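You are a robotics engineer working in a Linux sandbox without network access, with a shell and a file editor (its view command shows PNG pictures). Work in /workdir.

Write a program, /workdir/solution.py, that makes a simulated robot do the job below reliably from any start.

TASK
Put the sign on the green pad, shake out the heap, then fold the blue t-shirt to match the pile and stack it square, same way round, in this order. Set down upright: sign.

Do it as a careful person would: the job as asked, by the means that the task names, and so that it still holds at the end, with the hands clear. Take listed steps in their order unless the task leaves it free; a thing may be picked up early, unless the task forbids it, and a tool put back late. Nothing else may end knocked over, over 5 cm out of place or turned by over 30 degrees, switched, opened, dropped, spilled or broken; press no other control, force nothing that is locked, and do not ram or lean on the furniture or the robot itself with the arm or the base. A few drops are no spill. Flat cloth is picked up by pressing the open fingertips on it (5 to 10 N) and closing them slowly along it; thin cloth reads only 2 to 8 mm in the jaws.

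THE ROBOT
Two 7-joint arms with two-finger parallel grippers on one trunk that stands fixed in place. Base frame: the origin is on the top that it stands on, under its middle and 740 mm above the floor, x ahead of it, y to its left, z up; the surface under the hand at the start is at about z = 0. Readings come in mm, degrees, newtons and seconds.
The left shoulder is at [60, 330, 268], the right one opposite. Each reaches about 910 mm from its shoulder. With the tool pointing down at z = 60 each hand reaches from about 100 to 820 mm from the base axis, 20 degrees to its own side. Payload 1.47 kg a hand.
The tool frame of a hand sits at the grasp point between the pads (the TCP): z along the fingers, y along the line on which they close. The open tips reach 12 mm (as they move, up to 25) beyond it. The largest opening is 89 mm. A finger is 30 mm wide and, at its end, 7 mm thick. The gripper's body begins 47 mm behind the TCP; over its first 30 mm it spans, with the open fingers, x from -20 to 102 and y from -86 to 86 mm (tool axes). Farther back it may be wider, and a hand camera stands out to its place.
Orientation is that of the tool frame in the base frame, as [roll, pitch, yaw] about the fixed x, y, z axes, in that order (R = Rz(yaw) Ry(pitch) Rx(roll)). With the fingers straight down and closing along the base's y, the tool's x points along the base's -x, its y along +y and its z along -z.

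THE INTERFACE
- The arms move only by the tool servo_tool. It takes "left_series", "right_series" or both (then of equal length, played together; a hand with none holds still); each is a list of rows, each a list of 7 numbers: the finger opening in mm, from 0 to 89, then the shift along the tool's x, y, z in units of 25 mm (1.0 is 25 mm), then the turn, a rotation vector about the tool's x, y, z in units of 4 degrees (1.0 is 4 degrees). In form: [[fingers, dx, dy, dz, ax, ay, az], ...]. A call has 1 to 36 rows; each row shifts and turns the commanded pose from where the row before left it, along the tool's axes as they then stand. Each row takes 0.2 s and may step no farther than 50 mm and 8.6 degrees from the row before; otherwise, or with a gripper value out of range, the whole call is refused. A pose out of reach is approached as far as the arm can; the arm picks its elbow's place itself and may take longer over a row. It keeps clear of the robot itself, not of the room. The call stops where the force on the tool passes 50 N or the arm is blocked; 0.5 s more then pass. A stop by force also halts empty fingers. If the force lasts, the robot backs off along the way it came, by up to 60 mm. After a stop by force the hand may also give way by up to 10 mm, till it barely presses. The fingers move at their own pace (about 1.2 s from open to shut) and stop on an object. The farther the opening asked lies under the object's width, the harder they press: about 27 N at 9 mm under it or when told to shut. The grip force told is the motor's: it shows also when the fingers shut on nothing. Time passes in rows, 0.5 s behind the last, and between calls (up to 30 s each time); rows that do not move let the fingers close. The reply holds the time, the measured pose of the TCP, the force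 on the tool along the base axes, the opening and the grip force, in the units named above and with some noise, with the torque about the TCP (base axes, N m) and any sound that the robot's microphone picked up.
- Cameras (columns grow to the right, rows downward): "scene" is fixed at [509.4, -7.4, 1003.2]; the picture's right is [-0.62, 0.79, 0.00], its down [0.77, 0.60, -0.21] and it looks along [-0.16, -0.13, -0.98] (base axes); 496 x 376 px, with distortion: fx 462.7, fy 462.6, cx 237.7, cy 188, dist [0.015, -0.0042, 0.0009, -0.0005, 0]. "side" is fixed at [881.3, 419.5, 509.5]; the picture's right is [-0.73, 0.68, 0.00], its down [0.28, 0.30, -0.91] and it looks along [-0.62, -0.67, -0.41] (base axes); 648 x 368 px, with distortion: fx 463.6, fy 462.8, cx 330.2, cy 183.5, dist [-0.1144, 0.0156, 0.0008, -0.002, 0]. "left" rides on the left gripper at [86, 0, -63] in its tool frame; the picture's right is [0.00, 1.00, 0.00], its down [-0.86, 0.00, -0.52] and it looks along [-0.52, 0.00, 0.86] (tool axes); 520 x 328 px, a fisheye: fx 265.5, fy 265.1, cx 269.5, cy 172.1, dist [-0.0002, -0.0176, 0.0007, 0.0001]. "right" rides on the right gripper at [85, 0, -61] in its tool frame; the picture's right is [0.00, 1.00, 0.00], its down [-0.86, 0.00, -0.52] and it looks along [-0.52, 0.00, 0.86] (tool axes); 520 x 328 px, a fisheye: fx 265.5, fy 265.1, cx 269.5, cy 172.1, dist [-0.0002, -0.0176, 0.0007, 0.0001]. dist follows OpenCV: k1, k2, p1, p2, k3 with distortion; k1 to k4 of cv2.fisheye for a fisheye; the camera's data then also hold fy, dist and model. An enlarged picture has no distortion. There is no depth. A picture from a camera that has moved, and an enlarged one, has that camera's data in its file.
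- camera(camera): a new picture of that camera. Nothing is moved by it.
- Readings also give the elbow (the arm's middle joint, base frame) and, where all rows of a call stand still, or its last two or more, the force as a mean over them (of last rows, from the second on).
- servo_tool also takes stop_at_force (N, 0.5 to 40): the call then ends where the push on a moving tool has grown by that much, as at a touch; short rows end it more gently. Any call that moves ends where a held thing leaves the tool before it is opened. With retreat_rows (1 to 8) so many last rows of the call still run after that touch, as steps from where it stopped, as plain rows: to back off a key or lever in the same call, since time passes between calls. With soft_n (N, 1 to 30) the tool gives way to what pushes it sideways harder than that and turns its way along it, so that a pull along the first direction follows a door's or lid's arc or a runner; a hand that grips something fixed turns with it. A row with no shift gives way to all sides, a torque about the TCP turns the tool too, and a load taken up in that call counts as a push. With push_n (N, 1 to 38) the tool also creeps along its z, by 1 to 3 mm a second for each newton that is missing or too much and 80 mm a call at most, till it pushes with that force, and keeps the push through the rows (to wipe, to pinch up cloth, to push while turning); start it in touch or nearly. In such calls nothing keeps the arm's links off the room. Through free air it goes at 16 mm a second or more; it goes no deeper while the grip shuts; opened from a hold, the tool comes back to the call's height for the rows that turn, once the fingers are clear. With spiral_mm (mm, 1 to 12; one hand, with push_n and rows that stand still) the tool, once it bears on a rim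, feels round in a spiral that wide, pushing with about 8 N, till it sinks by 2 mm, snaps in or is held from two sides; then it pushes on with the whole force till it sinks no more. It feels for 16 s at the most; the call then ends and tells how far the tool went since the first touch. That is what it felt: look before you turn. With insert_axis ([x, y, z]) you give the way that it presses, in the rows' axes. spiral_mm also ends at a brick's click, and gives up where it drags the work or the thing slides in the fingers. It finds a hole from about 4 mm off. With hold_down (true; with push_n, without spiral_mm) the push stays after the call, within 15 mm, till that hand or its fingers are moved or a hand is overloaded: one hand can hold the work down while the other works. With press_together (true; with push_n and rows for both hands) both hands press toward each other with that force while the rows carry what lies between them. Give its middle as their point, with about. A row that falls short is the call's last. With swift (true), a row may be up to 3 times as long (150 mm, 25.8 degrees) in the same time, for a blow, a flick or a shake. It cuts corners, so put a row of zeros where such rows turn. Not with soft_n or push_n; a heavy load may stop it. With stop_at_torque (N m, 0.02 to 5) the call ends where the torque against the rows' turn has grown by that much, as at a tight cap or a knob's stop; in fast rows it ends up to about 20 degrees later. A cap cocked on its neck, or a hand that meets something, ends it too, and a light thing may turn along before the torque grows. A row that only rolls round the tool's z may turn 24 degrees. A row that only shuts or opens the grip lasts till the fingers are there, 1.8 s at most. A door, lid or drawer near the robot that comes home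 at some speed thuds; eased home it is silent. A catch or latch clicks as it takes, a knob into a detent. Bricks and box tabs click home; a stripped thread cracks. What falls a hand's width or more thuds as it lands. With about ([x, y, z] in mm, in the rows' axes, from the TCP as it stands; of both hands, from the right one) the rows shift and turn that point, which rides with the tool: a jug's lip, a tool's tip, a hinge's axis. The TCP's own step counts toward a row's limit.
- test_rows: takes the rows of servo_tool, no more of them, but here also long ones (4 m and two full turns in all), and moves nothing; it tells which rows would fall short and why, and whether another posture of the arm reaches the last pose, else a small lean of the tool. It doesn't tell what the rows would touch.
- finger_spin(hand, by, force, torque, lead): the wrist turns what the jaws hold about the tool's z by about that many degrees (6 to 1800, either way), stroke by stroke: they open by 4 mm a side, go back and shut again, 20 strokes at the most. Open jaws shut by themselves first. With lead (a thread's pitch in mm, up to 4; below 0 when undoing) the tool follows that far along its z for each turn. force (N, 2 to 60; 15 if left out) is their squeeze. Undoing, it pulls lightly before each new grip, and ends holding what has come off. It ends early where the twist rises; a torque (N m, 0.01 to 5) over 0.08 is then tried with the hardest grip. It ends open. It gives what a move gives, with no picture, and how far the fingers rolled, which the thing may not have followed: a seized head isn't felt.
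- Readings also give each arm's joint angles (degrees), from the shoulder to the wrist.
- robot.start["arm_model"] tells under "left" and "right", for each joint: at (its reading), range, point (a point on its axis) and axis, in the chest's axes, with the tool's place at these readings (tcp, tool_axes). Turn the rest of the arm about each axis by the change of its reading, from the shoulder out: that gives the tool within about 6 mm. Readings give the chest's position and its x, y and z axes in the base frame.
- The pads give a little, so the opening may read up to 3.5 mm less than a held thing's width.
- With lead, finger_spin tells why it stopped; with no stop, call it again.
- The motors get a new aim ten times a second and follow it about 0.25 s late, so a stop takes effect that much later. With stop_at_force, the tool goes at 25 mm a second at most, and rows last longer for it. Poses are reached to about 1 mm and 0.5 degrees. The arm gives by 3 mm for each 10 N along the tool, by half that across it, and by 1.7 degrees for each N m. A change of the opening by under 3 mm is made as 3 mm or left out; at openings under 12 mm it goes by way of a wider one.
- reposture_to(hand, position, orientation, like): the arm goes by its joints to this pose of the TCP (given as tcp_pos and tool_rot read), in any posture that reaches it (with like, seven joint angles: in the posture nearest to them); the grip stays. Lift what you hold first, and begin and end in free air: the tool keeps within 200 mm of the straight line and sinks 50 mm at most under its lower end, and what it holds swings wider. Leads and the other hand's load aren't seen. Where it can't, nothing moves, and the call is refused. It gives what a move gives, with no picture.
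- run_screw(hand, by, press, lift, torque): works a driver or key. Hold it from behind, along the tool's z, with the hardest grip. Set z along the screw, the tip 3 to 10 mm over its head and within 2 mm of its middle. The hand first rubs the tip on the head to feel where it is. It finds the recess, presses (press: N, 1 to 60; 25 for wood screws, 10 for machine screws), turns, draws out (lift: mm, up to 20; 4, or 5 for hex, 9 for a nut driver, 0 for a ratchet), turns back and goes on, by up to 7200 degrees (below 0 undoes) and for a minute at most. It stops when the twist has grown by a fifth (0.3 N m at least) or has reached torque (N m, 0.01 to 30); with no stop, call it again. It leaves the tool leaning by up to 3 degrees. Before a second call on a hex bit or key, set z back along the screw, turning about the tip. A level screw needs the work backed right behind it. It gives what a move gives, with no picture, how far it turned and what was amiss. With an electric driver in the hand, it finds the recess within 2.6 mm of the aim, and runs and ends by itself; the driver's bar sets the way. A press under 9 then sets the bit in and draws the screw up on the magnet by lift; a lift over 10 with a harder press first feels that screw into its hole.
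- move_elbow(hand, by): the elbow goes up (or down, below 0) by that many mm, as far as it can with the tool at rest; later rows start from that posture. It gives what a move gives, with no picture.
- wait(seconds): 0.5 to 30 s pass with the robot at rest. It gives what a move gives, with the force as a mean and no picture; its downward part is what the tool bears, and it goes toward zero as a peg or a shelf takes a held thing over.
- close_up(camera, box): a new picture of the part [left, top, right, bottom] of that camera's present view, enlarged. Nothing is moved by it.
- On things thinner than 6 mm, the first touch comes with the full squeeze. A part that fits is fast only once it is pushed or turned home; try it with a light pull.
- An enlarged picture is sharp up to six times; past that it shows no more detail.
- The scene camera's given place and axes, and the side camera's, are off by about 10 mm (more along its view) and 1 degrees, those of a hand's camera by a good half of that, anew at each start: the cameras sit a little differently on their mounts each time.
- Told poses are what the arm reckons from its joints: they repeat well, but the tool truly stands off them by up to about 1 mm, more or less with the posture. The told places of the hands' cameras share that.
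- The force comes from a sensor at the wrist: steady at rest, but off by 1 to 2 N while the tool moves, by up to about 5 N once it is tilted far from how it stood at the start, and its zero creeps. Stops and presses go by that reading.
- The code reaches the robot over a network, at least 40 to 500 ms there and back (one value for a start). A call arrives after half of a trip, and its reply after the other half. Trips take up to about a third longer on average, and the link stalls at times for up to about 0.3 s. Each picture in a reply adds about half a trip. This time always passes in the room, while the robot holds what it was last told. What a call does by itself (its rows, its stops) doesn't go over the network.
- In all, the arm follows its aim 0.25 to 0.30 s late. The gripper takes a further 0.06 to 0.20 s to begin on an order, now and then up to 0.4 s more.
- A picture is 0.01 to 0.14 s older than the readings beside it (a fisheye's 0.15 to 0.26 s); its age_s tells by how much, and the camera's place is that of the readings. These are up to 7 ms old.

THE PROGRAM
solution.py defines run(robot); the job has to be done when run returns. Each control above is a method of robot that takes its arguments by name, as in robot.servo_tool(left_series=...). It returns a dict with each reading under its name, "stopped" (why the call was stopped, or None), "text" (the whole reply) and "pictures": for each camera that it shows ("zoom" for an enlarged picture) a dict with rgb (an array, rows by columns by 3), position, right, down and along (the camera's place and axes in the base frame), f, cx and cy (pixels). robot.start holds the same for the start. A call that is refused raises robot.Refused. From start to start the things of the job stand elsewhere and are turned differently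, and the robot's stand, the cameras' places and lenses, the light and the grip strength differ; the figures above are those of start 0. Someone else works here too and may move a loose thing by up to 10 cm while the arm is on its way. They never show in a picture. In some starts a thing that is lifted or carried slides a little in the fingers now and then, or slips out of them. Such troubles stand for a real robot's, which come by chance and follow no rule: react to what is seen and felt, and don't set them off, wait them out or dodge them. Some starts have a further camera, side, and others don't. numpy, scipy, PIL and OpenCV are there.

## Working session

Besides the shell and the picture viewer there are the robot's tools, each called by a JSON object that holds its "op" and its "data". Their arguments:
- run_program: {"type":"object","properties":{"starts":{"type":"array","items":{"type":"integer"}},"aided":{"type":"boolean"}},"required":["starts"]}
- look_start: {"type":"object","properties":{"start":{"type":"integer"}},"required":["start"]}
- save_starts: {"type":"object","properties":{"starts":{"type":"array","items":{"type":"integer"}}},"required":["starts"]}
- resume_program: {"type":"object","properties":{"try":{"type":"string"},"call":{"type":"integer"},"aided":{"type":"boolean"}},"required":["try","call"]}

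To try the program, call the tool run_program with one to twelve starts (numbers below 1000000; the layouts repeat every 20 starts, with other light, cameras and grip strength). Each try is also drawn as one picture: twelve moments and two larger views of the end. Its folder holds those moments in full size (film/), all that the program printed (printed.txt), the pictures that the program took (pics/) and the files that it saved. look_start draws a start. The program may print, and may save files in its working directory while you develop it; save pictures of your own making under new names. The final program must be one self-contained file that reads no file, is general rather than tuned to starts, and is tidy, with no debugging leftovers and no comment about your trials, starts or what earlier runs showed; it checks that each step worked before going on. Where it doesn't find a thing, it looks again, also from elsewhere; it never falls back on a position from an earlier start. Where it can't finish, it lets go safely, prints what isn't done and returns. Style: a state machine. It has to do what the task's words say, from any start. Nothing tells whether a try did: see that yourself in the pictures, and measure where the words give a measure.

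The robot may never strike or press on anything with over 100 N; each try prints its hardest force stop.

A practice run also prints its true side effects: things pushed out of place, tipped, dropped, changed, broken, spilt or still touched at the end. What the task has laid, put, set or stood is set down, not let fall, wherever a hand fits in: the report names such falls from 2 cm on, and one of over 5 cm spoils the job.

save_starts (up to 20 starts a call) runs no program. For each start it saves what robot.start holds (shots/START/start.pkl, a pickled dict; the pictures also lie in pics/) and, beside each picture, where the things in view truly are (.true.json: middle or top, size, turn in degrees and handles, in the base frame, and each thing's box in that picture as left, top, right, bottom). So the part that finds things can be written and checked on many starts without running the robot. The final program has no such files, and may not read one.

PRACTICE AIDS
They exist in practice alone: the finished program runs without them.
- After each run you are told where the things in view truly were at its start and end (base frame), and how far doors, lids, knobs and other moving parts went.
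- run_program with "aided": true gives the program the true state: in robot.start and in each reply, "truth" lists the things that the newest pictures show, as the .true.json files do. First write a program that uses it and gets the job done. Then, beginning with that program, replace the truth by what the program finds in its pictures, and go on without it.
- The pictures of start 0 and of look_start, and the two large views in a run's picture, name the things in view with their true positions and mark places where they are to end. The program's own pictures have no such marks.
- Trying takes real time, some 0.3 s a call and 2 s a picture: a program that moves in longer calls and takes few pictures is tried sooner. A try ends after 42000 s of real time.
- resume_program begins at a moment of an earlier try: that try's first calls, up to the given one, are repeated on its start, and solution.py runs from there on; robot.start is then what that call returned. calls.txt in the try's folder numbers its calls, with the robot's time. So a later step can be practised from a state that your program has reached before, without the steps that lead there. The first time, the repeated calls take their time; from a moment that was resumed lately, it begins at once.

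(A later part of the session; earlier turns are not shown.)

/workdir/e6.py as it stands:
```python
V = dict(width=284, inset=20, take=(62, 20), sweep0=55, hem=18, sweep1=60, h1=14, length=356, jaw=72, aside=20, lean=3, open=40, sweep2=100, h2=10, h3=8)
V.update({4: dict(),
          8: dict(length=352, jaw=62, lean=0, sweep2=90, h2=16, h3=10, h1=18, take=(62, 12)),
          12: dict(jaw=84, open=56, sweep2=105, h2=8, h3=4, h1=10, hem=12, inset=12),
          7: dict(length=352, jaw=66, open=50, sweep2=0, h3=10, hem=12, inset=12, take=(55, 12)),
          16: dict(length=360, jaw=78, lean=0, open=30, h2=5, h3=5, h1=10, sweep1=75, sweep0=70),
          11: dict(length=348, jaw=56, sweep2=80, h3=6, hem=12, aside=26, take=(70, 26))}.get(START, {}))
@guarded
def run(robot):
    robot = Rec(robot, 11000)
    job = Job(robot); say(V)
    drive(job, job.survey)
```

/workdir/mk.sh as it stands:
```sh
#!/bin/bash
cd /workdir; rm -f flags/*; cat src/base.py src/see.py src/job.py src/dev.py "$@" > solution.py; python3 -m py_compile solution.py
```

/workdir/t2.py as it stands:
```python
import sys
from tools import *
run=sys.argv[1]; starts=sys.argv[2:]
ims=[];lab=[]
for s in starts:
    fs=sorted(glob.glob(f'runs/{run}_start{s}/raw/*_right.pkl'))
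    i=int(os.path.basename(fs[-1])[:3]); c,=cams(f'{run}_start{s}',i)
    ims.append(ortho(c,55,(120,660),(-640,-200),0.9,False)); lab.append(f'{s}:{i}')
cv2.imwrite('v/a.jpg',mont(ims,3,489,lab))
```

```bash
cd /workdir; sed -n '/== study/,$p' runs/015_start0/log.txt | tail -3; grep -A1 "^ #" runs/015_start0/log.txt | tail -100 | cut -c1-260 | grep -v "^--" | tail -84
```

```text
 #32 hover real 224 t=38.3  | r [596, -348, 160, 90, 0, 0] F[-0.2, 0.1, 0.0] w70.0
 #34 look_from real 236 t=40.6  | r [431, -388, 430, -9, 24, -3] F[-1.1, 0.0, 0.3] w70.0
sign [(array([ 595., -348.]), array([76., 26.]), -90.0)]
 #36 run real 248 t=43.0  | l [374, 265, 521, -12, 21, -4] F[-0.3, -0.1, 0.2] w88.7 | r [367, -68, 520, 40, 18, 16] F[-1.1, 0.5, 0.1] w70.0
      n 36 look_from/see_cloth {} [[9.9, -36.6, 0.8, 102.5, 0.9, 92.2, -0.7], [17.8, -26.3, 13.7, 96.5, 9.7, 85.1, -7.8]]
 #37 run real 254 t=44.7  | r [300, -420, 420, -20, 0, 0] F[-0.1, 0.1, 0.2] w70.4
      n 39 take_tip/drive {'right': [300.0, -420.0, 420.0, -20.0, 0.0, 0.0]} [[9.9, -36.6, 0.9, 102.6, 1.0, 92.2, -0.6], [-4.3, -37.7, -9.0, 112.9, -5.4, 104.2, 7.2]]
 #38 run real 260 t=46.5  | l [459, 150, 175, -86, 0, 0] F[0.0, 0.1, 0.1] w50.0
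      n 40 pinch/take_tip {'left': [462.0, 151.0, 175.0, -86.0, 0.0, 0.0]} [[27.3, -4.1, -3.1, 126.3, -0.2, 58.0, -62.1], [-4.3, -37.7, -8.9, 112.9, -5.5, 104.2, 7.1]]
 #39 run real 278 t=51.4  | l [422, 60, 1021, -130, 93, -69] F[-0.3, -1.1, 0.2] w50.0 | r [330, -400, 420, -10, 0, 0] F[-0.1, 0.1, 0.2] w70.4
      n 42 carry/draw_out {} [[41.0, -7.6, -3.7, 60.4, -2.5, 11.4, -91.2], [-0.7, -33.4, -8.2, 110.4, -4.6, 102.7, 1.6]]
 #40 run real 295 t=56.0  | l [419, 458, 350, -80, 0, 0] F[0.0, -0.2, 0.2] w50.0
      n 43 carry/draw_out {'left': [420.0, 460.0, 350.0, -80.0, 0.0, 0.0]} [[15.0, -20.5, -27.5, 110.5, -9.4, 88.2, -90.7], [-0.7, -33.4, -8.2, 110.4, -4.6, 102.7, 1.6]]
 #41 run real 303 t=57.9  | r [389, -10, 441, 44, 17, 17] F[-1.0, 0.4, -0.1] w70.4
      n 44 look_from/see_cloth {} [[15.0, -20.5, -27.5, 110.5, -9.4, 88.2, -90.7], [20.5, -22.8, 17.4, 107.9, 10.0, 70.1, -7.8]]
 #42 run real 309 t=59.6  | r [394, -40, 175, -14, 0, 0] F[-0.2, 0.2, 0.2] w50.3
      n 46 pinch/take_end {'right': [394.0, -40.0, 175.0, -14.0, 0.0, 0.0]} [[15.0, -20.5, -27.5, 110.5, -9.4, 88.2, -90.7], [10.4, -3.8, 30.0, 125.5, 2.1, 57.8, 52.8]]
 #43 run real 331 t=65.8  | l [451, 444, 679, -80, 36, 11] F[-0.4, -0.2, 0.3] w50.0 | r [450, -225, 680, -14, 37, 10] F[-2.0, 0.2, 0.0] w50.3
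      n 48 carry/spread {'left': [450.0, 444.0, 680.0, -80.0, 36.0, 11.0], 'right': [450.0, -224.0, 680.0, -14.0, 37.0, 10.0]} [[14.0, -16.5, -17.6, 63.9, -12.0, 94.3, -89.7], [3.2, -16.2, 6.9, 64.8, 4.7, 93.3, 26.1]]
 #44 run real 344 t=69.2  | l [451, 489, 679, -80, 36, 10] F[-0.8, -0.2, 0.3] w50.0 | r [451, -271, 679, -14, 37, 10] F[-1.7, 0.4, -0.1] w50.3
      n 49 carry/stretch {'left': [450.0, 489.0, 680.0, -80.0, 36.0, 11.0], 'right': [450.0, -269.0, 680.0, -14.0, 37.0, 10.0]} [[13.2, -14.4, -24.8, 61.3, -8.0, 93.9, -96.4], [2.4, -17.3, 0.8, 66.0, 7.5, 93.8, 19.9]]
 #45 run real 368 t=75.9  | l [612, 562, 24, -80, 0, 0] F[-0.2, 0.5, 0.6] w50.0 | r [615, -237, 25, -14, 0, 0] F[0.1, 0.1, 0.1] w50.3
      n 50 carry/spread {'left': [614.0, 562.0, 25.0, -80.0, 0.0, 0.0], 'right': [614.0, -238.0, 25.0, -14.0, 0.0, 0.0]} [[3.0, 42.1, -31.6, 94.2, 26.4, 51.7, -118.9], [2.1, 31.1, 8.2, 105.7, -6.2, 43.8, 27.3]]
 #46 run real 377 t=78.1  | l [612, 561, 114, -80, 0, 0] F[0.1, 0.0, 0.5] w36.0
      n 51 let_go/spread {'left': [614.0, 562.0, 115.0, -80.0, 0.0, 0.0]} [[5.7, 34.9, -36.2, 90.7, 22.3, 62.1, -116.3], [2.1, 31.1, 8.2, 105.7, -6.2, 43.7, 27.3]]
 #47 run real 385 t=80.4  | l [317, 140, 480, -36, 16, -12] F[-0.3, -0.1, 0.1] w36.0
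      n 52 look_from/see_cloth {} [[26.3, -40.1, 4.8, 111.4, 5.3, 88.2, -5.1], [2.0, 31.1, 8.2, 105.7, -6.2, 43.7, 27.3]]
 #48 run real 393 t=82.2  | l [321, 128, 175, -44, 0, 0] F[-0.2, 0.1, 0.4] w50.0
      n 54 pinch/take_shoulder {'left': [323.0, 129.0, 175.0, -44.0, 0.0, 0.0]} [[27.7, -26.1, 9.1, 146.4, 4.9, 59.5, -10.4], [2.0, 31.1, 8.2, 105.7, -6.2, 43.7, 27.3]]
 #49 run real 404 t=84.5  | l [487, 318, 649, -90, 31, -1] F[-0.1, 0.1, 0.1] w50.0 | r [473, -178, 710, -60, 43, 16] F[-1.3, 0.6, -0.5] w50.0
      n 56 carry/lay_flat {'left': [486.0, 317.0, 650.0, -90.0, 32.0, -1.0], 'right': [474.0, -177.0, 710.0, -59.0, 43.0, 16.0]} [[28.5, -10.5, -19.7, 60.8, -6.5, 97.7, -84.8], [-1.1, -14.4, 13.2, 63.5, 8.7, 84.8, 75.5]]
 #50 run real 415 t=87.8  | l [488, 371, 642, -90, 31, -1] F[-0.9, -0.2, 0.2] w50.0 | r [472, -233, 718, -59, 43, 16] F[-2.2, 0.6, 0.3] w50.3
      n 57 carry/stretch {'left': [488.0, 372.0, 643.0, -90.0, 32.0, -1.0], 'right': [472.0, -232.0, 717.0, -59.0, 43.0, 16.0]} [[26.2, -12.0, -25.2, 63.2, -3.9, 96.1, -91.5], [-2.1, -14.6, 5.5, 61.9, 13.4, 87.9, 68.3]]
 #51 run real 454 t=96.5  | l [220, 394, 20, -90, -2, -1] F[-0.4, -0.1, 0.5] w50.0 | r [208, -205, 20, -59, 0, 0] F[-0.2, 0.1, 0.4] w50.3
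      n 58 carry/lay_flat {'left': [223.0, 395.0, 20.0, -90.0, -2.0, -1.0], 'right': [207.0, -204.0, 20.0, -59.0, 0.0, 0.0]} [[14.5, -63.6, -63.6, 181.3, -62.5, 64.5, -75.2], [67.4, -45.4, -47.6, 181.2, -48.2, 44.3, 127.8]]
 #52 run real 462 t=98.6  | l [220, 394, 110, -90, 0, 0] F[-0.3, -0.1, 0.3] w36.0 | r [208, -205, 110, -59, 0, 0] F[0.0, 0.1, -0.1] w36.4
      n 59 let_go/lay_flat {'left': [223.0, 395.0, 110.0, -90.0, 0.0, 0.0], 'right': [207.0, -204.0, 110.0, -59.0, 0.0, 0.0]} [[17.2, -81.3, -40.4, 174.9, -40.2, 85.3, -75.9], [71.0, -67.5, -34.1, 173.7, -33.0, 72.4, 126.8]]
 #53 run real 470 t=100.7  | l [374, 265, 520, -12, 21, -4] F[-0.4, -0.1, 0.2] w36.0 | r [368, -69, 521, 40, 18, 16] F[-1.1, 0.7, -0.2] w36.4
      n 60 look_from/see_cloth {} [[15.2, -36.6, -1.7, 102.7, -1.7, 92.2, 1.7], [119.8, -42.1, -36.6, 93.4, -41.3, 99.5, 31.5]]
 #54 run real 482 t=103.3  | l [565, 378, 17, -88, 0, 0] F[-0.1, 0.1, 0.3] w40.0 | r [590, -213, 18, 92, 0, 0] F[-0.5, 0.1, 0.4] w40.5
      n 63 pinch/turn_over {'left': [568.0, 378.0, 18.0, -88.0, 0.0, 0.0], 'right': [590.0, -213.0, 18.0, 92.0, 0.0, 0.0]} [[20.8, 26.1, -26.9, 119.2, 18.6, 38.9, -106.5], [131.2, -79.2, -94.4, 105.1, -80.7, 83.0, -36.7]]
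 #55 run real 516 t=112.1  | l [233, 391, 26, -90, -5, -2] F[-0.3, 0.0, 0.2] w40.0 | r [236, -214, 26, 90, 0, 0] F[-0.4, -0.1, 0.2] w40.5
 #56 run real 522 t=113.1  | l [201, 388, 18, -90, -8, -3] F[0.2, 0.0, 0.5] w40.0 | r [205, -212, 19, 90, 0, 0] F[-0.2, -0.1, 0.1] w40.5
      n 65 carry/turn_over {'left': [204.0, 389.0, 18.0, -90.0, -7.0, -3.0], 'right': [204.0, -211.0, 18.0, 90.0, 0.0, 0.0]} [[8.1, -50.5, -50.2, 181.1, -45.7, 56.9, -83.9], [85.1, -79.4, -76.5, 179.1, -76.7, 79.5, -5.7]]
 #57 run real 529 t=115.0  | l [202, 388, 105, -90, 0, 0] F[-0.3, -0.1, 0.2] w36.0 | r [205, -212, 106, 90, 0, 0] F[-0.1, -0.1, 0.2] w36.4
      n 67 let_go/turn_over {'left': [204.0, 389.0, 106.0, -90.0, 0.0, 0.0], 'right': [204.0, -211.0, 106.0, 90.0, 0.0, 0.0]} [[10.2, -86.7, -35.8, 178.6, -35.8, 87.9, -80.8], [90.8, -87.8, -50.9, 172.1, -51.2, 92.6, -5.4]]
 #58 run real 537 t=117.1  | l [375, 261, 519, -12, 19, -4] F[-0.6, -0.1, -0.1] w36.0 | r [349, -70, 520, 42, 18, 16] F[-1.4, 0.5, -0.1] w36.4
      n 68 look_from/see_cloth {} [[8.8, -34.0, 1.7, 100.0, 1.7, 94.8, -1.5], [106.7, -38.7, -31.3, 96.6, -32.9, 94.7, 26.2]]
 #59 run real 547 t=119.5  | l [619, 293, 17, -90, 0, 0] F[-0.1, -0.4, 0.8] w40.0 | r [545, -213, 18, 90, 0, 0] F[-0.2, 0.3, 0.1] w40.5
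      n 71 pinch/fold_side {'left': [622.0, 293.0, 18.0, -90.0, 0.0, 0.0], 'right': [544.0, -213.0, 18.0, 90.0, 0.0, 0.0]} [[12.6, 32.0, -9.7, 106.1, 7.6, 42.8, -91.0], [126.6, -66.2, -100.2, 116.0, -71.9, 71.2, -32.7]]
 #60 run real 559 t=122.8  | l [380, 293, 174, -90, 0, 0] F[-0.1, -0.4, 0.2] w40.0 | r [419, -213, 176, 90, 0, 0] F[-0.4, 0.0, 0.0] w40.5
      n 73 carry/fold_side {'left': [382.0, 293.0, 175.0, -90.0, 0.0, -0.0], 'right': [418.0, -213.0, 175.0, 90.0, 0.0, 0.0]} [[15.5, -27.5, -8.2, 147.6, -4.2, 60.0, -79.5], [104.0, -60.9, -66.5, 133.4, -53.4, 85.2, -28.0]]
 #61 run real 568 t=125.3  | l [325, 292, 174, -90, 0, 0] F[-0.2, -0.1, 0.4] w36.0 | r [363, -214, 175, 90, 0, 0] F[-0.2, 0.0, 0.1] w36.4
      n 74 let_go/fold_side {'left': [327.0, 293.0, 175.0, -90.0, 0.0, -0.0], 'right': [363.0, -213.0, 175.0, 90.0, 0.0, 0.0]} [[15.1, -40.6, -6.5, 156.0, -4.5, 64.7, -77.9], [97.5, -64.7, -59.1, 142.7, -50.9, 86.5, -23.9]]
 #62 run real 575 t=127.2  | l [378, 251, 519, -14, 14, -4] F[-0.2, -0.2, 0.5] w36.0 | r [310, -72, 521, 46, 17, 17] F[-1.4, 0.6, -0.3] w36.4
      n 75 look_from/see_packet {} [[-4.4, -29.1, 9.8, 93.7, 7.2, 100.6, -7.0], [97.8, -39.2, -24.0, 100.1, -26.6, 93.6, 22.7]]
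 #63 run real 589 t=130.2  | l [443, -213, 17, -9, 0, 0] F[-0.2, -0.2, 0.4] w40.0 | r [236, -218, 18, 1, 0, 0] F[-0.2, 0.0, 0.1] w40.5
      n 78 pinch/fold_hem {'left': [446.0, -213.0, 18.0, -9.0, 0.0, 0.0], 'right': [236.0, -216.0, 18.0, 1.0, 0.0, 0.0]} [[31.5, 57.3, 37.1, 71.3, -34.6, 62.4, 62.3], [66.7, -40.5, -52.6, 177.6, -50.1, 41.9, 62.7]]
 #64 run real 600 t=133.1  | l [446, -223, 340, -9, 9, -13] F[-0.3, -0.2, 0.1] w40.0 | r [235, -227, 339, 1, 0, 0] F[-0.3, 0.3, 0.0] w40.5
      n 80 carry/fold_hem {} [[28.8, 34.7, 45.3, 59.9, -27.1, 78.5, 57.8], [75.6, -59.9, -20.5, 133.7, -18.1, 103.7, 59.7]]
 #65 run real 612 t=136.4  | l [441, 119, 174, -9, 0, 0] F[0.2, -0.2, 0.4] w40.0 | r [230, 116, 175, 1, 0, 0] F[-0.2, 0.0, 0.2] w40.5
      n 82 carry/fold_hem {'left': [444.0, 119.0, 175.0, -9.0, 0.0, -0.0], 'right': [230.0, 116.0, 175.0, 1.0, 0.0, 0.0]} [[-13.6, -5.9, 41.4, 126.7, 5.0, 58.1, 15.7], [90.4, 3.2, -21.6, 118.3, 1.4, 58.7, 67.2]]
 #66 run real 618 t=138.9  | l [440, 179, 174, -9, 0, 0] F[-0.1, -0.1, 0.5] w36.0 | r [229, 175, 175, 1, 0, 0] F[-0.7, 0.0, -0.1] w36.4
      n 83 let_go/fold_hem {'left': [443.0, 179.0, 175.0, -9.0, 0.0, -0.0], 'right': [229.0, 176.0, 175.0, 1.0, 0.0, 0.0]} [[-15.5, -11.4, 35.5, 131.7, 8.1, 58.3, 5.9], [93.7, 14.4, -24.4, 105.0, 6.8, 61.8, 65.9]]
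 #67 run real 622 t=140.8  | l [378, 250, 520, -14, 14, -4] F[-0.3, 0.0, 0.6] w36.0 | r [311, -73, 520, 46, 16, 17] F[-1.2, 0.6, -0.5] w36.4
      n 84 look_from/see_packet {} [[-13.8, -30.4, 14.4, 93.8, 11.2, 101.0, -10.8], [93.5, -38.1, -22.7, 100.4, -24.1, 92.5, 20.7]]
 #68 run real 627 t=142.8  | r [425, -390, 429, -9, 24, -4] F[-1.1, 0.2, -0.3] w36.4
      n 87 look_from/look_at_pile {} [[-13.8, -30.3, 14.5, 93.8, 11.2, 101.0, -10.8], [65.2, -57.5, -32.6, 118.0, -45.8, 94.0, 39.5]]
 #69 run real 633 t=145.3  | l [208, 158, 176, 1, 0, -3] F[-0.2, -0.5, 0.4] w72.1 | r [454, 162, 175, 11, 0, -3] F[-0.4, 0.0, -0.4] w72.4
      n 89 pinch/stack {'left': [210.0, 159.0, 175.0, 1.0, 0.0, -3.0], 'right': [454.0, 163.0, 175.0, 11.0, 0.0, -3.0]} [[-0.8, -69.2, 36.9, 160.4, 37.3, 84.8, 11.5], [77.8, 42.3, -41.3, 70.1, 24.8, 78.7, 27.8]]
 #70 run real 641 t=148.2  | l [210, -47, 402, 1, 0, 0] F[-0.1, 0.1, 0.4] w72.1 | r [459, -45, 400, 11, 0, 0] F[-0.4, 0.0, 0.0] w72.4
      n 92 carry/stack {} [[-23.3, -37.9, 57.9, 93.6, 32.9, 106.1, 39.2], [82.5, 9.6, -54.0, 77.0, 8.0, 97.3, 19.3]]
 #71 run real 654 t=152.7  | l [543, -289, 340, -88, 23, -30] F[0.0, -0.1, 0.2] w72.1 | r [551, -538, 340, -78, 0, 0] F[-0.6, 0.0, -0.1] w72.4
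      n 94 carry/stack {} [[-97.1, -45.9, 122.8, 61.2, 50.0, 53.7, -57.1], [103.1, -27.5, -105.2, 78.3, -26.5, 93.5, 72.6]]
 #72 run real 666 t=156.2  | l [295, -296, 66, -88, 0, 0] F[-0.1, -0.1, 0.9] w72.1 | r [304, -544, 65, -78, 0, 0] F[-0.5, 0.7, 0.1] w72.4
      n 96 carry/stack {'left': [297.0, -296.0, 66.0, -88.0, 0.0, -0.0], 'right': [304.0, -543.0, 66.0, -78.0, 0.0, -0.0]} [[-81.8, -60.0, 128.0, 66.9, 45.7, 72.9, -39.3], [26.6, -36.5, -71.4, 153.7, -47.0, 50.3, 72.0]]
 #74 run real 681 t=160.1  left hand out of reach, approached as far as the arm can: row 11 (row 11: the arm would meet the other arm; short by 42.0 mm and 7.0 degrees) | l [195, -300, 104, -88, -7, 0] F[-0.2, -0.6, 0.7] w40.0 | r [204, -547, 144, -78, 0, 0] F
      n 98 let_go/stack {'left': [198.0, -299.0, 146.0, -88.0, 0.0, -0.0], 'right': [204.0, -546.0, 146.0, -78.0, 0.0, -0.0]} [[-75.1, -52.0, 130.6, 71.6, 45.0, 77.1, -33.9], [0.1, -62.3, -50.0, 157.6, -43.9, 77.6, 60.9]]
 #76 run real 691 t=162.7  | l [330, 202, 398, -20, 0, 0] F[0.1, 0.2, 0.2] w40.0 | r [371, -422, 501, -17, 17, -5] F[-1.0, 0.1, -0.1] w40.5
      n 99 look_from/check_stack {} [[-21.5, -37.6, 27.5, 112.2, 17.0, 101.7, -15.6], [37.2, -41.0, -23.6, 101.0, -25.2, 100.9, 25.1]]
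 #77 run real 705 t=168.6  | l [201, -311, 155, -88, 0, 0] F[0.1, -0.1, 0.7] w13.9 | r [207, -532, 156, -79, 0, 0] F[-0.4, 0.3, -0.2] w14.5
      n 103 brush/drive {'left': [200.0, -312.0, 156.0, -88.0, 0.0, -0.0], 'right': [206.0, -532.0, 156.0, -78.0, 0.0, -0.0]} [[48.2, 51.6, 53.1, 65.4, -39.4, 80.2, 7.5], [-5.9, -58.5, -41.9, 158.5, -36.2, 75.7, 58.0]]
 #79 run real 716 t=172.1  | l [331, 201, 398, -20, 0, 0] F[-0.2, 0.0, 0.3] w13.9 | r [371, -422, 500, -17, 17, -5] F[-1.1, 0.0, -0.4] w14.5
      n 104 look_from/check_stack {} [[-12.6, -35.0, 23.2, 112.3, 13.2, 100.2, -11.0], [30.7, -39.5, -21.5, 101.6, -21.9, 99.0, 21.8]]
```

```bash
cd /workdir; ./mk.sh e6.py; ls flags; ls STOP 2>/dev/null
```

```text
(no output)
```

{"op": "run_program", "data": {"starts": [4,8,12,7,16,11], "aided": true}}

```text
start 4: the program ran to its end; ended at 154 s after 70 calls; force stops 0; side effects: none; picture: runs/016_start4/film.png
truly, at the start (base frame, mm): sign middle [597.0, -136.0, 20.0], turned 98.0 degrees; green pad top [585.0, -336.0, 6.0], turned 91.0 degrees; blue tour t-shirt middle [386.0, 15.0, 41.0], its own corners (two of the hem, then the upper outer ends) [[481.0, 28.0, 9.0], [378.0, -7.0, 1.0], [472.0, 122.0, 8.0], [461.0, -49.0, 1.0]], the middle of its top edge [280.0, 49.0, 4.0], 12% lying open; folded tour t-shirt middle [376.0, -417.0, 35.0], turned 92.0 degrees; folded tour t-shirt middle [370.0, -411.0, 15.0], turned 90.0 degrees; shirt board middle [411.0, -411.0, 3.0], turned 91.0 degrees; patch plug middle [352.0, -616.0, 11.0], turned 90.0 degrees; patch plug middle [352.0, -656.0, 11.0], turned 90.0 degrees; patch plug middle [352.0, -688.0, 11.0], turned 90.0 degrees; patch lead middle [253.0, -637.0, 7.0]
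truly, at the end (base frame, mm): sign middle [593.0, -335.0, 26.0], turned 90.0 degrees; green pad top [585.0, -336.0, 6.0], turned 91.0 degrees; blue tour t-shirt middle [420.0, 139.0, 3.0], its own corners (two of the hem, then the upper outer ends) [[662.0, -180.0, -12.0], [202.0, -242.0, 14.0], [398.0, 279.0, 5.0], [687.0, 359.0, -38.0]], the middle of its top edge [338.0, 431.0, 2.0], 83% lying open
truly, parts that move: brown shipping carton back bottom flap turns from 90 (shut) to 0 (open) degrees: 0 at the start, 0 to 0 on the way, 0 at the end; brown shipping carton back wall turns from 90 (shut) to 0 (open) degrees: 178 at the start, 178 to 178 on the way, 178 at the end; brown shipping carton left wall turns from 90 (shut) to 0 (open) degrees: 2 at the start, 2 to 2 on the way, 2 at the end; brown shipping carton left bottom flap turns from 90 (shut) to 0 (open) degrees: 0 at the start, 0 to 0 on the way, 0 at the end; brown shipping carton front bottom flap turns from 90 (shut) to 0 (open) degrees: 0 at the start, 0 to 0 on the way, 0 at the end
EXC TypeError("unsupported operand type(s) for -: 'int' and 'NoneType'")

start 8: the program ran to its end; ended at 224 s after 107 calls; force stops 0; side effects: none; picture: runs/016_start8/film.png
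truly, at the start (base frame, mm): sign middle [564.0, -157.0, 20.0], turned 75.0 degrees; green pad top [597.0, -350.0, 6.0], turned 87.0 degrees; blue tour t-shirt middle [386.0, 15.0, 41.0], its own corners (two of the hem, then the upper outer ends) [[481.0, 28.0, 9.0], [378.0, -7.0, 1.0], [472.0, 122.0, 8.0], [461.0, -49.0, 1.0]], the middle of its top edge [280.0, 50.0, 4.0], 12% lying open; folded tour t-shirt middle [384.0, -418.0, 35.0], turned 89.0 degrees; folded tour t-shirt middle [378.0, -408.0, 15.0], turned 86.0 degrees; shirt board middle [419.0, -414.0, 3.0], turned 87.0 degrees; patch plug middle [352.0, -616.0, 11.0], turned 90.0 degrees; patch plug middle [352.0, -656.0, 11.0], turned 90.0 degrees; patch plug middle [352.0, -688.0, 11.0], turned 90.0 degrees; patch lead middle [253.0, -636.0, 7.0]; patch plug middle [352.0, -728.0, 11.0], turned 90.0 degrees
truly, at the end (base frame, mm): sign middle [605.0, -350.0, 26.0], turned 88.0 degrees; green pad top [597.0, -350.0, 6.0], turned 87.0 degrees; blue tour t-shirt middle [279.0, -415.0, 54.0], its own corners (two of the hem, then the upper outer ends) [[188.0, -419.0, 28.0], [159.0, -347.0, 22.0], [310.0, -416.0, 55.0], [220.0, -466.0, 55.0]], the middle of its top edge [187.0, -401.0, 2.0], 24% lying open
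truly, parts that move: brown shipping carton back bottom flap turns from 90 (shut) to 0 (open) degrees: 0 at the start, 0 to 0 on the way, 0 at the end; brown shipping carton front bottom flap turns from 90 (shut) to 0 (open) degrees: 0 at the start, 0 to 0 on the way, 0 at the end; brown shipping carton left bottom flap turns from 90 (shut) to 0 (open) degrees: 0 at the start, 0 to 0 on the way, 0 at the end

start 12: the program ran to its end; ended at 273 s after 117 calls; force stops 0; side effects: bt shirt is still touched; picture: runs/016_start12/film.png
truly, at the start (base frame, mm): sign middle [595.0, -184.0, 20.0], turned 99.0 degrees; green pad top [597.0, -335.0, 6.0], turned 92.0 degrees; blue tour t-shirt middle [386.0, 15.0, 41.0], its own corners (two of the hem, then the upper outer ends) [[481.0, 28.0, 9.0], [378.0, -7.0, 1.0], [472.0, 122.0, 8.0], [461.0, -49.0, 1.0]], the middle of its top edge [280.0, 50.0, 4.0], 12% lying open; folded tour t-shirt middle [390.0, -420.0, 35.0], turned 93.0 degrees; folded tour t-shirt middle [385.0, -415.0, 15.0], turned 91.0 degrees; shirt board middle [425.0, -413.0, 3.0], turned 92.0 degrees
truly, at the end (base frame, mm): sign middle [606.0, -331.0, 26.0], turned 92.0 degrees; green pad top [597.0, -335.0, 6.0], turned 92.0 degrees; blue tour t-shirt middle [248.0, -426.0, 51.0], its own corners (two of the hem, then the upper outer ends) [[173.0, -407.0, 9.0], [178.0, -349.0, 2.0], [217.0, -468.0, 71.0], [187.0, -475.0, 43.0]], the middle of its top edge [148.0, -416.0, 2.0], 22% lying open
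truly, parts that move: brown shipping carton back wall turns from 90 (shut) to 0 (open) degrees: 178 at the start, 178 to 178 on the way, 178 at the end; brown shipping carton left wall turns from 90 (shut) to 0 (open) degrees: 2 at the start, 2 to 2 on the way, 2 at the end

start 7: the program ran to its end; ended at 220 s after 107 calls; force stops 0; side effects: none; picture: runs/016_start7/film.png
truly, at the start (base frame, mm): sign middle [600.0, -174.0, 20.0], turned 115.0 degrees; green pad top [590.0, -345.0, 6.0], turned 89.0 degrees; blue tour t-shirt middle [374.0, 45.0, 41.0], its own corners (two of the hem, then the upper outer ends) [[279.0, 32.0, 9.0], [382.0, 67.0, 1.0], [288.0, -62.0, 8.0], [299.0, 109.0, 1.0]], the middle of its top edge [480.0, 11.0, 4.0], 12% lying open; folded tour t-shirt middle [380.0, -420.0, 35.0], turned 91.0 degrees; folded tour t-shirt middle [374.0, -412.0, 15.0], turned 88.0 degrees; shirt board middle [414.0, -415.0, 3.0], turned 89.0 degrees; patch plug middle [352.0, -616.0, 11.0], turned 90.0 degrees
truly, at the end (base frame, mm): sign middle [597.0, -332.0, 26.0], turned 90.0 degrees; green pad top [590.0, -345.0, 6.0], turned 89.0 degrees; blue tour t-shirt middle [308.0, -421.0, 60.0], its own corners (two of the hem, then the upper outer ends) [[190.0, -412.0, 54.0], [173.0, -352.0, 32.0], [300.0, -446.0, 70.0], [249.0, -478.0, 54.0]], the middle of its top edge [179.0, -423.0, 35.0], 24% lying open

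start 16: the program ran to its end; ended at 266 s after 117 calls; force stops 0; side effects: bt shirt is still touched; picture: runs/016_start16/film.png
truly, at the start (base frame, mm): sign middle [590.0, -192.0, 20.0], turned 89.0 degrees; green pad top [585.0, -348.0, 6.0], turned 90.0 degrees; blue tour t-shirt middle [374.0, 45.0, 41.0], its own corners (two of the hem, then the upper outer ends) [[279.0, 32.0, 9.0], [382.0, 67.0, 1.0], [288.0, -62.0, 8.0], [299.0, 109.0, 1.0]], the middle of its top edge [480.0, 11.0, 4.0], 12% lying open; folded tour t-shirt middle [375.0, -426.0, 35.0], turned 91.0 degrees; folded tour t-shirt middle [369.0, -418.0, 15.0], turned 89.0 degrees; shirt board middle [410.0, -420.0, 3.0], turned 90.0 degrees
truly, at the end (base frame, mm): sign middle [591.0, -347.0, 26.0], turned 90.0 degrees; green pad top [585.0, -348.0, 6.0], turned 90.0 degrees; blue tour t-shirt middle [287.0, -392.0, 53.0], its own corners (two of the hem, then the upper outer ends) [[375.0, -208.0, 2.0], [175.0, -316.0, 12.0], [289.0, -381.0, 56.0], [199.0, -522.0, 33.0]], the middle of its top edge [167.0, -427.0, 2.0], 27% lying open
truly, parts that move: brown shipping carton back bottom flap turns from 90 (shut) to 0 (open) degrees: 0 at the start, 0 to 0 on the way, 0 at the end; brown shipping carton back wall turns from 90 (shut) to 0 (open) degrees: 178 at the start, 178 to 178 on the way, 178 at the end; brown shipping carton front bottom flap turns from 90 (shut) to 0 (open) degrees: 0 at the start, 0 to 0 on the way, 0 at the end; brown shipping carton left bottom flap turns from 90 (shut) to 0 (open) degrees: 0 at the start, 0 to 0 on the way, 0 at the end; brown shipping carton left wall turns from 90 (shut) to 0 (open) degrees: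 2 at the start, 2 to 2 on the way, 2 at the end

start 11: the program ran to its end; ended at 258 s after 116 calls; force stops 0; side effects: bt shirt is still touched; picture: runs/016_start11/film.png
truly, at the start (base frame, mm): sign middle [574.0, -188.0, 20.0], turned 86.0 degrees; green pad top [604.0, -352.0, 6.0], turned 89.0 degrees; blue tour t-shirt middle [374.0, 45.0, 41.0], its own corners (two of the hem, then the upper outer ends) [[279.0, 32.0, 9.0], [382.0, 67.0, 1.0], [288.0, -62.0, 8.0], [299.0, 109.0, 1.0]], the middle of its top edge [480.0, 11.0, 4.0], 12% lying open; folded tour t-shirt middle [392.0, -425.0, 35.0], turned 90.0 degrees; folded tour t-shirt middle [386.0, -416.0, 15.0], turned 87.0 degrees; shirt board middle [427.0, -420.0, 3.0], turned 89.0 degrees
truly, at the end (base frame, mm): sign middle [611.0, -350.0, 26.0], turned 90.0 degrees; green pad top [604.0, -352.0, 6.0], turned 89.0 degrees; blue tour t-shirt middle [291.0, -398.0, 57.0], its own corners (two of the hem, then the upper outer ends) [[391.0, -382.0, 56.0], [159.0, -339.0, 2.0], [317.0, -354.0, 46.0], [221.0, -524.0, 40.0]], the middle of its top edge [179.0, -396.0, 2.0], 23% lying open
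truly, parts that move: brown shipping carton front bottom flap turns from 90 (shut) to 0 (open) degrees: 0 at the start, 0 to 0 on the way, 0 at the end
```

```bash
cd /workdir; for s in 4 8 12 7 16 11; do echo "--- $s"; sed -n '/== study 1/,$p' runs/016_start$s/log.txt | grep -v "^ #" | grep -v "^      " | cut -c1-190 | awk '/truth/{if($0!=p){l=$0}; next} {if(l!=""){print l; l=""}; print}' ; done | head -250
```

```text
--- 4
== study 1
   #38 truth [[481, 28, 9], [378, -7, 1], [472, 122, 8], [461, -49, 1]] neck [280, 49, 4] top 131.0 open 0.12
   #38 cloth area 37784 ink 1096 lie [391. 317.] turn -51.1 score 289 stray 0 up False neck 0.00 hem 0.00 seam 0.00 cov 0.008
== take_tip 1
tip [445. 126.] -118 twist -118 -80
== draw_out 1
== take_end 1
   #45 truth [[424, -18, 4], [385, 171, 26], [418, 472, 343], [445, 12, 29]] neck [334, 346, 100] top 374.0 open 0.21
   #45 cloth area 95836 ink 0 lie [253. 663.] turn 0.4 score 367 stray 36 up False neck 0.00 hem 0.12 seam 0.00 cov 0.268
end [419.  -3.] 87
== spread 1
span 718
== take_shoulder 1
   #53 truth [[626, -238, 24], [476, 35, 1], [632, 462, 9], [285, -46, 2]] neck [460, 293, 2] top 51.0 open 0.44
   #53 cloth area 132460 ink 7492 lie [448. 301.] turn 40.7 score 732 stray 4068 up True neck 1.00 hem 0.00 seam 1.00 cov 0.508
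== lay_flat 1
span 541
== study 2
   #62 truth [[203, -207, 2], [551, -253, 16], [690, 268, -86], [329, 241, 1]] neck [398, 385, 2] top 41.0 open 0.75
   #62 cloth area 257328 ink 11712 lie [387. 407.] turn 3.5 score 782 stray 0 up True neck 1.00 hem 0.14 seam 0.50 cov 0.993
== turn_over 1
grabs {'left': (array([546., 353.]), array([156., -64.]), -86), 'right': (array([ 566., -224.]), array([ 140., -641.]), 94)}
== fold_side 1
   #70 truth [[662, -180, -12], [202, -242, 14], [398, 279, 5], [687, 359, -38]] neck [338, 431, 2] top 29.0 open 0.83
   #70 cloth area 281804 ink 0 lie [350. 452.] turn 7.4 score 1056 stray 0 up False neck 0.97 hem 1.00 seam 0.17 cov 1.000
near [-151.0, -157.0, -160.0, -162.0, -166.0, -170.0, -176.0, -183.0, -191.0, -199.0]
Traceback (most recent call last):
  File "solution.py", line 1101, in run
    try: f(robot)
  File "solution.py", line 1137, in run
    drive(job, job.survey)
    ~~~~~^^^^^^^^^^^^^^^^^
  File "solution.py", line 1097, in drive
    try: state = state()
  File "solution.py", line 927, in fold_side
    far = V["width"] - near
TypeError: unsupported operand type(s) for -: 'int' and 'NoneType'

--- 8
== study 1
   #38 truth [[481, 28, 9], [378, -7, 1], [472, 122, 8], [461, -49, 1]] neck [280, 50, 4] top 131.0 open 0.12
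   #38 cloth area 37588 ink 1104 lie [391. 317.] turn -51.5 score 291 stray 0 up False neck 0.00 hem 0.00 seam 0.00 cov 0.007
== take_tip 1
tip [444. 125.] -121 twist -121 -80
== draw_out 1
== take_end 1
   #45 truth [[335, -81, 8], [433, 177, 13], [418, 475, 344], [476, 21, 1]] neck [351, 315, 108] top 374.0 open 0.23
   #45 cloth area 106524 ink 0 lie [575. 645.] turn -4.4 score 321 stray 3260 up False neck 0.00 hem 0.00 seam 0.00 cov 0.236
end [338. -54.] 90
== spread 1
span 761
== take_shoulder 1
   #53 truth [[617, -243, 22], [452, 82, 2], [627, 510, 5], [229, 38, 1]] neck [422, 365, 2] top 40.0 open 0.56
   #53 cloth area 172024 ink 9416 lie [382. 376.] turn 42.2 score 831 stray 1320 up True neck 0.44 hem 0.00 seam 1.00 cov 0.639
== lay_flat 1
span 618
== study 2
   #62 truth [[193, -201, 14], [622, -187, 15], [691, 320, -79], [328, 319, 1]] neck [400, 460, 2] top 22.0 open 0.87
   #62 cloth area 297316 ink 11728 lie [388. 476.] turn 2.5 score 1560 stray 0 up True neck 1.00 hem 1.00 seam 0.39 cov 1.000
== turn_over 1
grabs {'left': (array([546., 420.]), array([155., -63.]), -88), 'right': (array([ 562., -173.]), array([ 145., -656.]), 92)}
== fold_side 1
   #70 truth [[579, -224, 5], [256, -218, 21], [404, 308, 11], [683, 312, -11]] neck [328, 435, 2] top 22.0 open 0.77
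   #70 cloth area 262724 ink 0 lie [329. 449.] turn 2.5 score 1287 stray 0 up False neck 1.00 hem 0.92 seam 0.11 cov 1.000
near [-140.0, -133.0, -133.0, -133.0, -135.0, -135.0, -139.0, -142.0, -145.0, -149.0, -153.0, -159.0, -161.0]
grabs {'left': (array([628., 326.]), array([ 294., -136.])), 'right': (array([ 572., -196.]), array([ 215., -655.]))} [128. 159.] [155. 125.]
== fold_hem 1
   #77 truth [[350, -208, 16], [267, -215, 21], [416, 301, 6], [402, 334, 20]] neck [344, 433, 2] top 27.0 open 0.53
   #77 cloth area 177836 ink 0
packet [349. 116.] [668. 274.] 88.0 16
   #81 truth [[353, -216, 342], [261, -218, 355], [417, 96, 6], [404, 130, 20]] neck [347, 232, 3] top 362.0 open 0.38
   #81 cloth area 118272 ink 120
collar [354. 248.]
== stack 1
   #86 truth [[369, 214, 17], [282, 231, 22], [416, 126, 5], [402, 163, 16]] neck [349, 263, 4] top 43.0 open 0.29
   #86 cloth area 97504 ink 0
packet [353.  99.] [357. 283.] 88.1 6
   #88 truth [[369, 214, 17], [282, 231, 22], [416, 126, 5], [402, 163, 16]] neck [349, 263, 4] top 43.0 open 0.29
edges [array([154., 122.]), array([ 154., -122.])]
   #97 truth [[286, -422, 53], [291, -341, 73], [431, -414, 56], [366, -464, 54]] neck [319, -401, 83] top 98.0 open 0.23
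== check_stack 1
   #101 truth [[266, -422, 52], [242, -343, 56], [406, -415, 53], [319, -468, 54]] neck [211, -401, 47] top 94.0 open 0.27
stack [-14.  -3.] [366. 290.] -0.7 7
   #102 truth [[266, -422, 52], [242, -343, 56], [406, -415, 53], [319, -468, 54]] neck [211, -401, 47] top 94.0 open 0.27
== brush 1
== check_stack 2
   #106 truth [[188, -419, 28], [159, -347, 22], [310, -416, 55], [220, -466, 55]] neck [187, -401, 2] top 90.0 open 0.24
stack [-37.  -3.] [411. 280.] -0.6 22
--- 12
== study 1
   #48 truth [[481, 28, 9], [378, -7, 1], [472, 122, 8], [461, -49, 1]] neck [280, 50, 4] top 131.0 open 0.12
   #48 cloth area 37740 ink 1024 lie [396. 316.] turn -52.2 score 300 stray 0 up False neck 0.00 hem 0.00 seam 0.00 cov 0.007
== take_tip 1
tip [447. 127.] -120 twist -120 -80
== draw_out 1
== take_end 1
   #55 truth [[356, -89, 27], [474, 124, 18], [419, 469, 347], [367, 5, 17]] neck [364, 358, 72] top 368.0 open 0.21
   #55 cloth area 87396 ink 0 lie [550. 595.] turn 3.1 score 307 stray 5208 up False neck 0.00 hem 0.02 seam 0.00 cov 0.151
end [371. -67.] 76
== spread 1
span 775
== take_shoulder 1
   #63 truth [[631, -244, 42], [431, 43, 1], [625, 512, 12], [228, 43, 2]] neck [418, 368, 3] top 52.0 open 0.55
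   #63 cloth area 171820 ink 9804 lie [398. 379.] turn 40.7 score 1074 stray 2176 up True neck 1.00 hem 0.00 seam 1.00 cov 0.621
== lay_flat 1
span 615
== study 2
   #72 truth [[178, -225, 14], [601, -209, 17], [689, 308, -79], [328, 306, 1]] neck [396, 446, 2] top 33.0 open 0.86
   #72 cloth area 295372 ink 12452 lie [392. 459.] turn 0.1 score 1376 stray 0 up True neck 1.00 hem 1.00 seam 0.56 cov 1.000
== turn_over 1
grabs {'left': (array([544., 405.]), array([151., -54.]), -90), 'right': (array([ 542., -198.]), array([ 149., -657.]), 90)}
== fold_side 1
   #80 truth [[591, -224, 11], [256, -220, 19], [399, 310, 7], [686, 316, -11]] neck [332, 441, 2] top 23.0 open 0.78
   #80 cloth area 270500 ink 0 lie [329. 454.] turn 2.5 score 1147 stray 28 up False neck 1.00 hem 0.92 seam 0.11 cov 1.000
near [-138.0, -138.0, -138.0, -140.0, -140.0, -142.0, -146.0, -148.0, -151.0, -154.0, -156.0, -160.0, -162.0]
grabs {'left': (array([633., 333.]), array([ 298., -134.])), 'right': (array([ 583., -198.]), array([ 224., -663.]))} [133. 162.] [151. 122.]
== fold_hem 1
   #87 truth [[341, -212, 18], [266, -213, 21], [411, 305, 5], [400, 335, 20]] neck [347, 438, 2] top 26.0 open 0.52
   #87 cloth area 177040 ink 0
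packet [344. 117.] [681. 270.] 87.8 17
   #91 truth [[338, -255, 332], [260, -230, 355], [415, 96, 5], [404, 127, 20]] neck [355, 232, 3] top 361.0 open 0.39
   #91 cloth area 128068 ink 0
collar [349. 251.]
== stack 1
   #96 truth [[346, 241, 4], [274, 252, 7], [418, 146, 5], [407, 184, 13]] neck [356, 280, 2] top 42.0 open 0.28
   #96 cloth area 96648 ink 0
packet [354. 120.] [358. 284.] 88.9 4
   #98 truth [[346, 241, 4], [274, 252, 7], [418, 146, 5], [407, 184, 13]] neck [356, 280, 2] top 42.0 open 0.28
pad [ 598. -336.] [126.  45.] -85.6 pile [ 397. -416.] [366. 290.] 3.8
edges [array([152., 122.]), array([ 156., -122.])]
   #107 truth [[322, -403, 93], [324, -335, 102], [388, -460, 68], [345, -472, 53]] neck [349, -423, 70] top 114.0 open 0.2
== check_stack 1
   #111 truth [[239, -403, 58], [213, -350, 60], [338, -463, 70], [304, -472, 54]] neck [269, -411, 73] top 95.0 open 0.24
stack [-13.   0.] [365. 284.] -2.2 9
   #112 truth [[239, -403, 58], [213, -350, 60], [338, -463, 70], [304, -472, 54]] neck [269, -411, 73] top 95.0 open 0.24
== brush 1
== check_stack 2
   #116 truth [[173, -407, 9], [178, -349, 2], [217, -468, 71], [187, -475, 43]] neck [148, -416, 2] top 89.0 open 0.22
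stack [-50.  -2.] [431. 263.] -2.1 33
--- 7
== study 1
   #38 truth [[279, 32, 9], [382, 67, 1], [288, -62, 8], [299, 109, 1]] neck [480, 11, 4] top 131.0 open 0.12
   #38 cloth area 36364 ink 0 lie [ 366. -264.] turn 128.5 score 319 stray 0 up False neck 0.00 hem 0.00 seam 0.00 cov 0.004
== take_tip 1
tip [314. -67.] 61 twist 61 -80
== draw_out 1
== take_end 1
   #45 truth [[332, -95, 2], [463, 123, 22], [420, 467, 342], [494, 11, 1]] neck [345, 335, 78] top 365.0 open 0.25
   #45 cloth area 105332 ink 0 lie [244. 578.] turn 6.0 score 297 stray 3092 up False neck 0.00 hem 0.14 seam 0.00 cov 0.296
end [339. -70.] 61
== spread 1
span 777
== take_shoulder 1
   #53 truth [[620, -243, 23], [436, 45, 2], [624, 514, 13], [232, 37, 3]] neck [410, 370, 2] top 45.0 open 0.55
   #53 cloth area 170212 ink 9104 lie [393. 378.] turn 41.9 score 1115 stray 2072 up True neck 1.00 hem 0.00 seam 1.00 cov 0.606
== lay_flat 1
span 606
== study 2
   #62 truth [[191, -205, 17], [593, -208, 14], [696, 305, -76], [323, 306, 1]] neck [402, 449, 2] top 34.0 open 0.85
   #62 cloth area 291536 ink 11572 lie [402. 464.] turn -1.4 score 1409 stray 0 up True neck 1.00 hem 1.00 seam 0.61 cov 1.000
== turn_over 1
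grabs {'left': (array([549., 404.]), array([148., -57.]), -91), 'right': (array([ 533., -194.]), array([ 148., -655.]), 89)}
== fold_side 1
   #70 truth [[575, -231, 19], [255, -223, 20], [394, 306, 11], [685, 304, -13]] neck [331, 432, 2] top 22.0 open 0.78
   #70 cloth area 265748 ink 0 lie [331. 444.] turn 1.9 score 1224 stray 0 up False neck 1.00 hem 0.92 seam 0.11 cov 1.000
near [-143.0, -138.0, -136.0, -135.0, -137.0, -138.0, -140.0, -139.0, -143.0, -144.0, -148.0, -153.0, -158.0]
grabs {'left': (array([631., 320.]), array([ 295., -134.])), 'right': (array([ 576., -209.]), array([ 223., -660.]))} [133. 152.] [151. 132.]
== fold_hem 1
   #77 truth [[354, -220, 23], [270, -222, 20], [405, 303, 6], [406, 333, 19]] neck [345, 430, 2] top 29.0 open 0.54
   #77 cloth area 181780 ink 0
packet [349. 107.] [675. 278.] 88.9 14
   #81 truth [[359, -246, 338], [268, -221, 364], [412, 91, 6], [414, 121, 19]] neck [353, 220, 2] top 365.0 open 0.39
   #81 cloth area 102740 ink 204
collar [352. 234.]
== stack 1
   #86 truth [[362, 228, 15], [271, 234, 10], [413, 138, 5], [414, 169, 15]] neck [351, 266, 3] top 43.0 open 0.29
   #86 cloth area 96964 ink 0
packet [358. 103.] [359. 284.] 91.4 3
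   #88 truth [[362, 228, 15], [271, 234, 10], [413, 138, 5], [414, 169, 15]] neck [351, 266, 3] top 43.0 open 0.29
edges [array([156., 122.]), array([ 154., -122.])]
   #97 truth [[268, -417, 68], [288, -339, 90], [388, -447, 69], [328, -480, 53]] neck [308, -422, 76] top 98.0 open 0.22
== check_stack 1
   #101 truth [[264, -416, 59], [254, -345, 68], [390, -446, 70], [329, -481, 54]] neck [295, -421, 70] top 97.0 open 0.24
stack [-2. -4.] [345. 288.] -1.4 5
   #102 truth [[264, -416, 59], [254, -345, 68], [390, -446, 70], [329, -481, 54]] neck [295, -421, 70] top 97.0 open 0.24
== brush 1
== check_stack 2
   #106 truth [[190, -412, 54], [173, -352, 32], [300, -446, 70], [249, -478, 54]] neck [179, -423, 35] top 94.0 open 0.24
stack [-23.  -1.] [385. 283.] 2.1 9
--- 16
== study 1
   #48 truth [[279, 32, 9], [382, 67, 1], [288, -62, 8], [299, 109, 1]] neck [480, 11, 4] top 131.0 open 0.12
   #48 cloth area 36228 ink 0 lie [ 365. -262.] turn 128.4 score 314 stray 0 up False neck 0.00 hem 0.00 seam 0.00 cov 0.005
== take_tip 1
tip [313. -65.] 61 twist 61 -80
== draw_out 1
== take_end 1
   #55 truth [[428, -129, 7], [390, 137, 25], [420, 465, 344], [482, 31, 11]] neck [508, 386, 62] top 366.0 open 0.27
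   #55 cloth area 108176 ink 0 lie [ 544. -122.] turn 176.8 score 339 stray 2692 up False neck 0.00 hem 0.00 seam 0.00 cov 0.266
end [ 426. -104.] 93
== spread 1
span 793
== take_shoulder 1
   #63 truth [[614, -246, 22], [439, 70, 2], [625, 528, 7], [236, 47, 2]] neck [421, 377, 2] top 35.0 open 0.57
   #63 cloth area 170624 ink 8876 lie [397. 386.] turn 41.2 score 1051 stray 2364 up True neck 1.00 hem 0.00 seam 1.00 cov 0.626
== lay_flat 1
span 619
== study 2
   #72 truth [[195, -209, 9], [632, -206, 11], [691, 313, -83], [330, 305, 1]] neck [401, 450, 2] top 23.0 open 0.87
   #72 cloth area 298400 ink 11536 lie [395. 463.] turn 2.0 score 1448 stray 8 up True neck 1.00 hem 1.00 seam 0.44 cov 1.000
== turn_over 1
grabs {'left': (array([547., 406.]), array([150., -62.]), -88), 'right': (array([ 565., -186.]), array([ 148., -655.]), 92)}
== fold_side 1
   #80 truth [[582, -239, 5], [265, -235, 13], [402, 299, 6], [687, 300, -17]] neck [334, 424, 2] top 24.0 open 0.78
   #80 cloth area 265316 ink 0 lie [336. 436.] turn 1.6 score 1209 stray 0 up False neck 1.00 hem 0.92 seam 0.11 cov 1.000
near [-139.0, -136.0, -136.0, -135.0, -134.0, -138.0, -141.0, -142.0, -145.0, -149.0, -156.0, -157.0, -159.0]
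grabs {'left': (array([632., 317.]), array([ 292., -128.])), 'right': (array([ 571., -212.]), array([ 216., -655.]))} [130. 158.] [154. 126.]
== fold_hem 1
   #87 truth [[371, -230, 18], [268, -227, 13], [411, 290, 5], [403, 323, 24]] neck [347, 421, 2] top 26.0 open 0.51
   #87 cloth area 173652 ink 0
packet [344. 104.] [672. 267.] 86.3 23
   #91 truth [[380, -255, 325], [248, -218, 355], [438, 69, 5], [432, 103, 24]] neck [383, 206, 2] top 359.0 open 0.37
   #91 cloth area 114044 ink 0
collar [351. 221.]
== stack 1
   #96 truth [[401, 224, 5], [278, 200, 22], [438, 115, 5], [435, 150, 12]] neck [388, 253, 2] top 61.0 open 0.3
   #96 cloth area 101588 ink 0
packet [364.  90.] [367. 297.] 82.8 8
   #98 truth [[401, 224, 5], [278, 200, 22], [438, 115, 5], [435, 150, 12]] neck [388, 253, 2] top 61.0 open 0.3
edges [array([149., 129.]), array([ 159., -129.])]
   #107 truth [[399, -196, 2], [290, -323, 82], [403, -375, 62], [369, -527, 51]] neck [321, -437, 74] top 105.0 open 0.24
== check_stack 1
   #111 truth [[393, -203, 2], [251, -323, 55], [390, -377, 63], [321, -528, 50]] neck [187, -433, 45] top 108.0 open 0.3
stack [-28.  13.] [386. 296.] 9.3 39
   #112 truth [[393, -203, 2], [251, -323, 55], [390, -377, 63], [321, -528, 50]] neck [187, -433, 45] top 108.0 open 0.3
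== brush 1
== check_stack 2
   #116 truth [[375, -208, 2], [175, -316, 12], [289, -381, 56], [199, -522, 33]] neck [167, -427, 2] top 99.0 open 0.27
stack [-51.  -4.] [427. 240.] 11.4 74
--- 11
== study 1
   #47 truth [[279, 32, 9], [382, 67, 1], [288, -62, 8], [299, 109, 1]] neck [480, 11, 4] top 131.0 open 0.12
   #47 cloth area 36056 ink 0 lie [ 367. -264.] turn 128.6 score 311 stray 0 up False neck 0.00 hem 0.00 seam 0.00 cov 0.005
== take_tip 1
tip [312. -67.] 56 twist 56 -80
== draw_out 1
== take_end 1
   #54 truth [[335, -73, 11], [450, 125, 26], [421, 468, 346], [481, 14, 2]] neck [347, 339, 84] top 370.0 open 0.24
   #54 cloth area 101316 ink 0 lie [609. 610.] turn -6.3 score 324 stray 3580 up False neck 0.00 hem 0.08 seam 0.00 cov 0.198
```

```bash
cd /workdir; python3 t2.py 016 4 8 12 7 16 11
```

```text
(no output)
```

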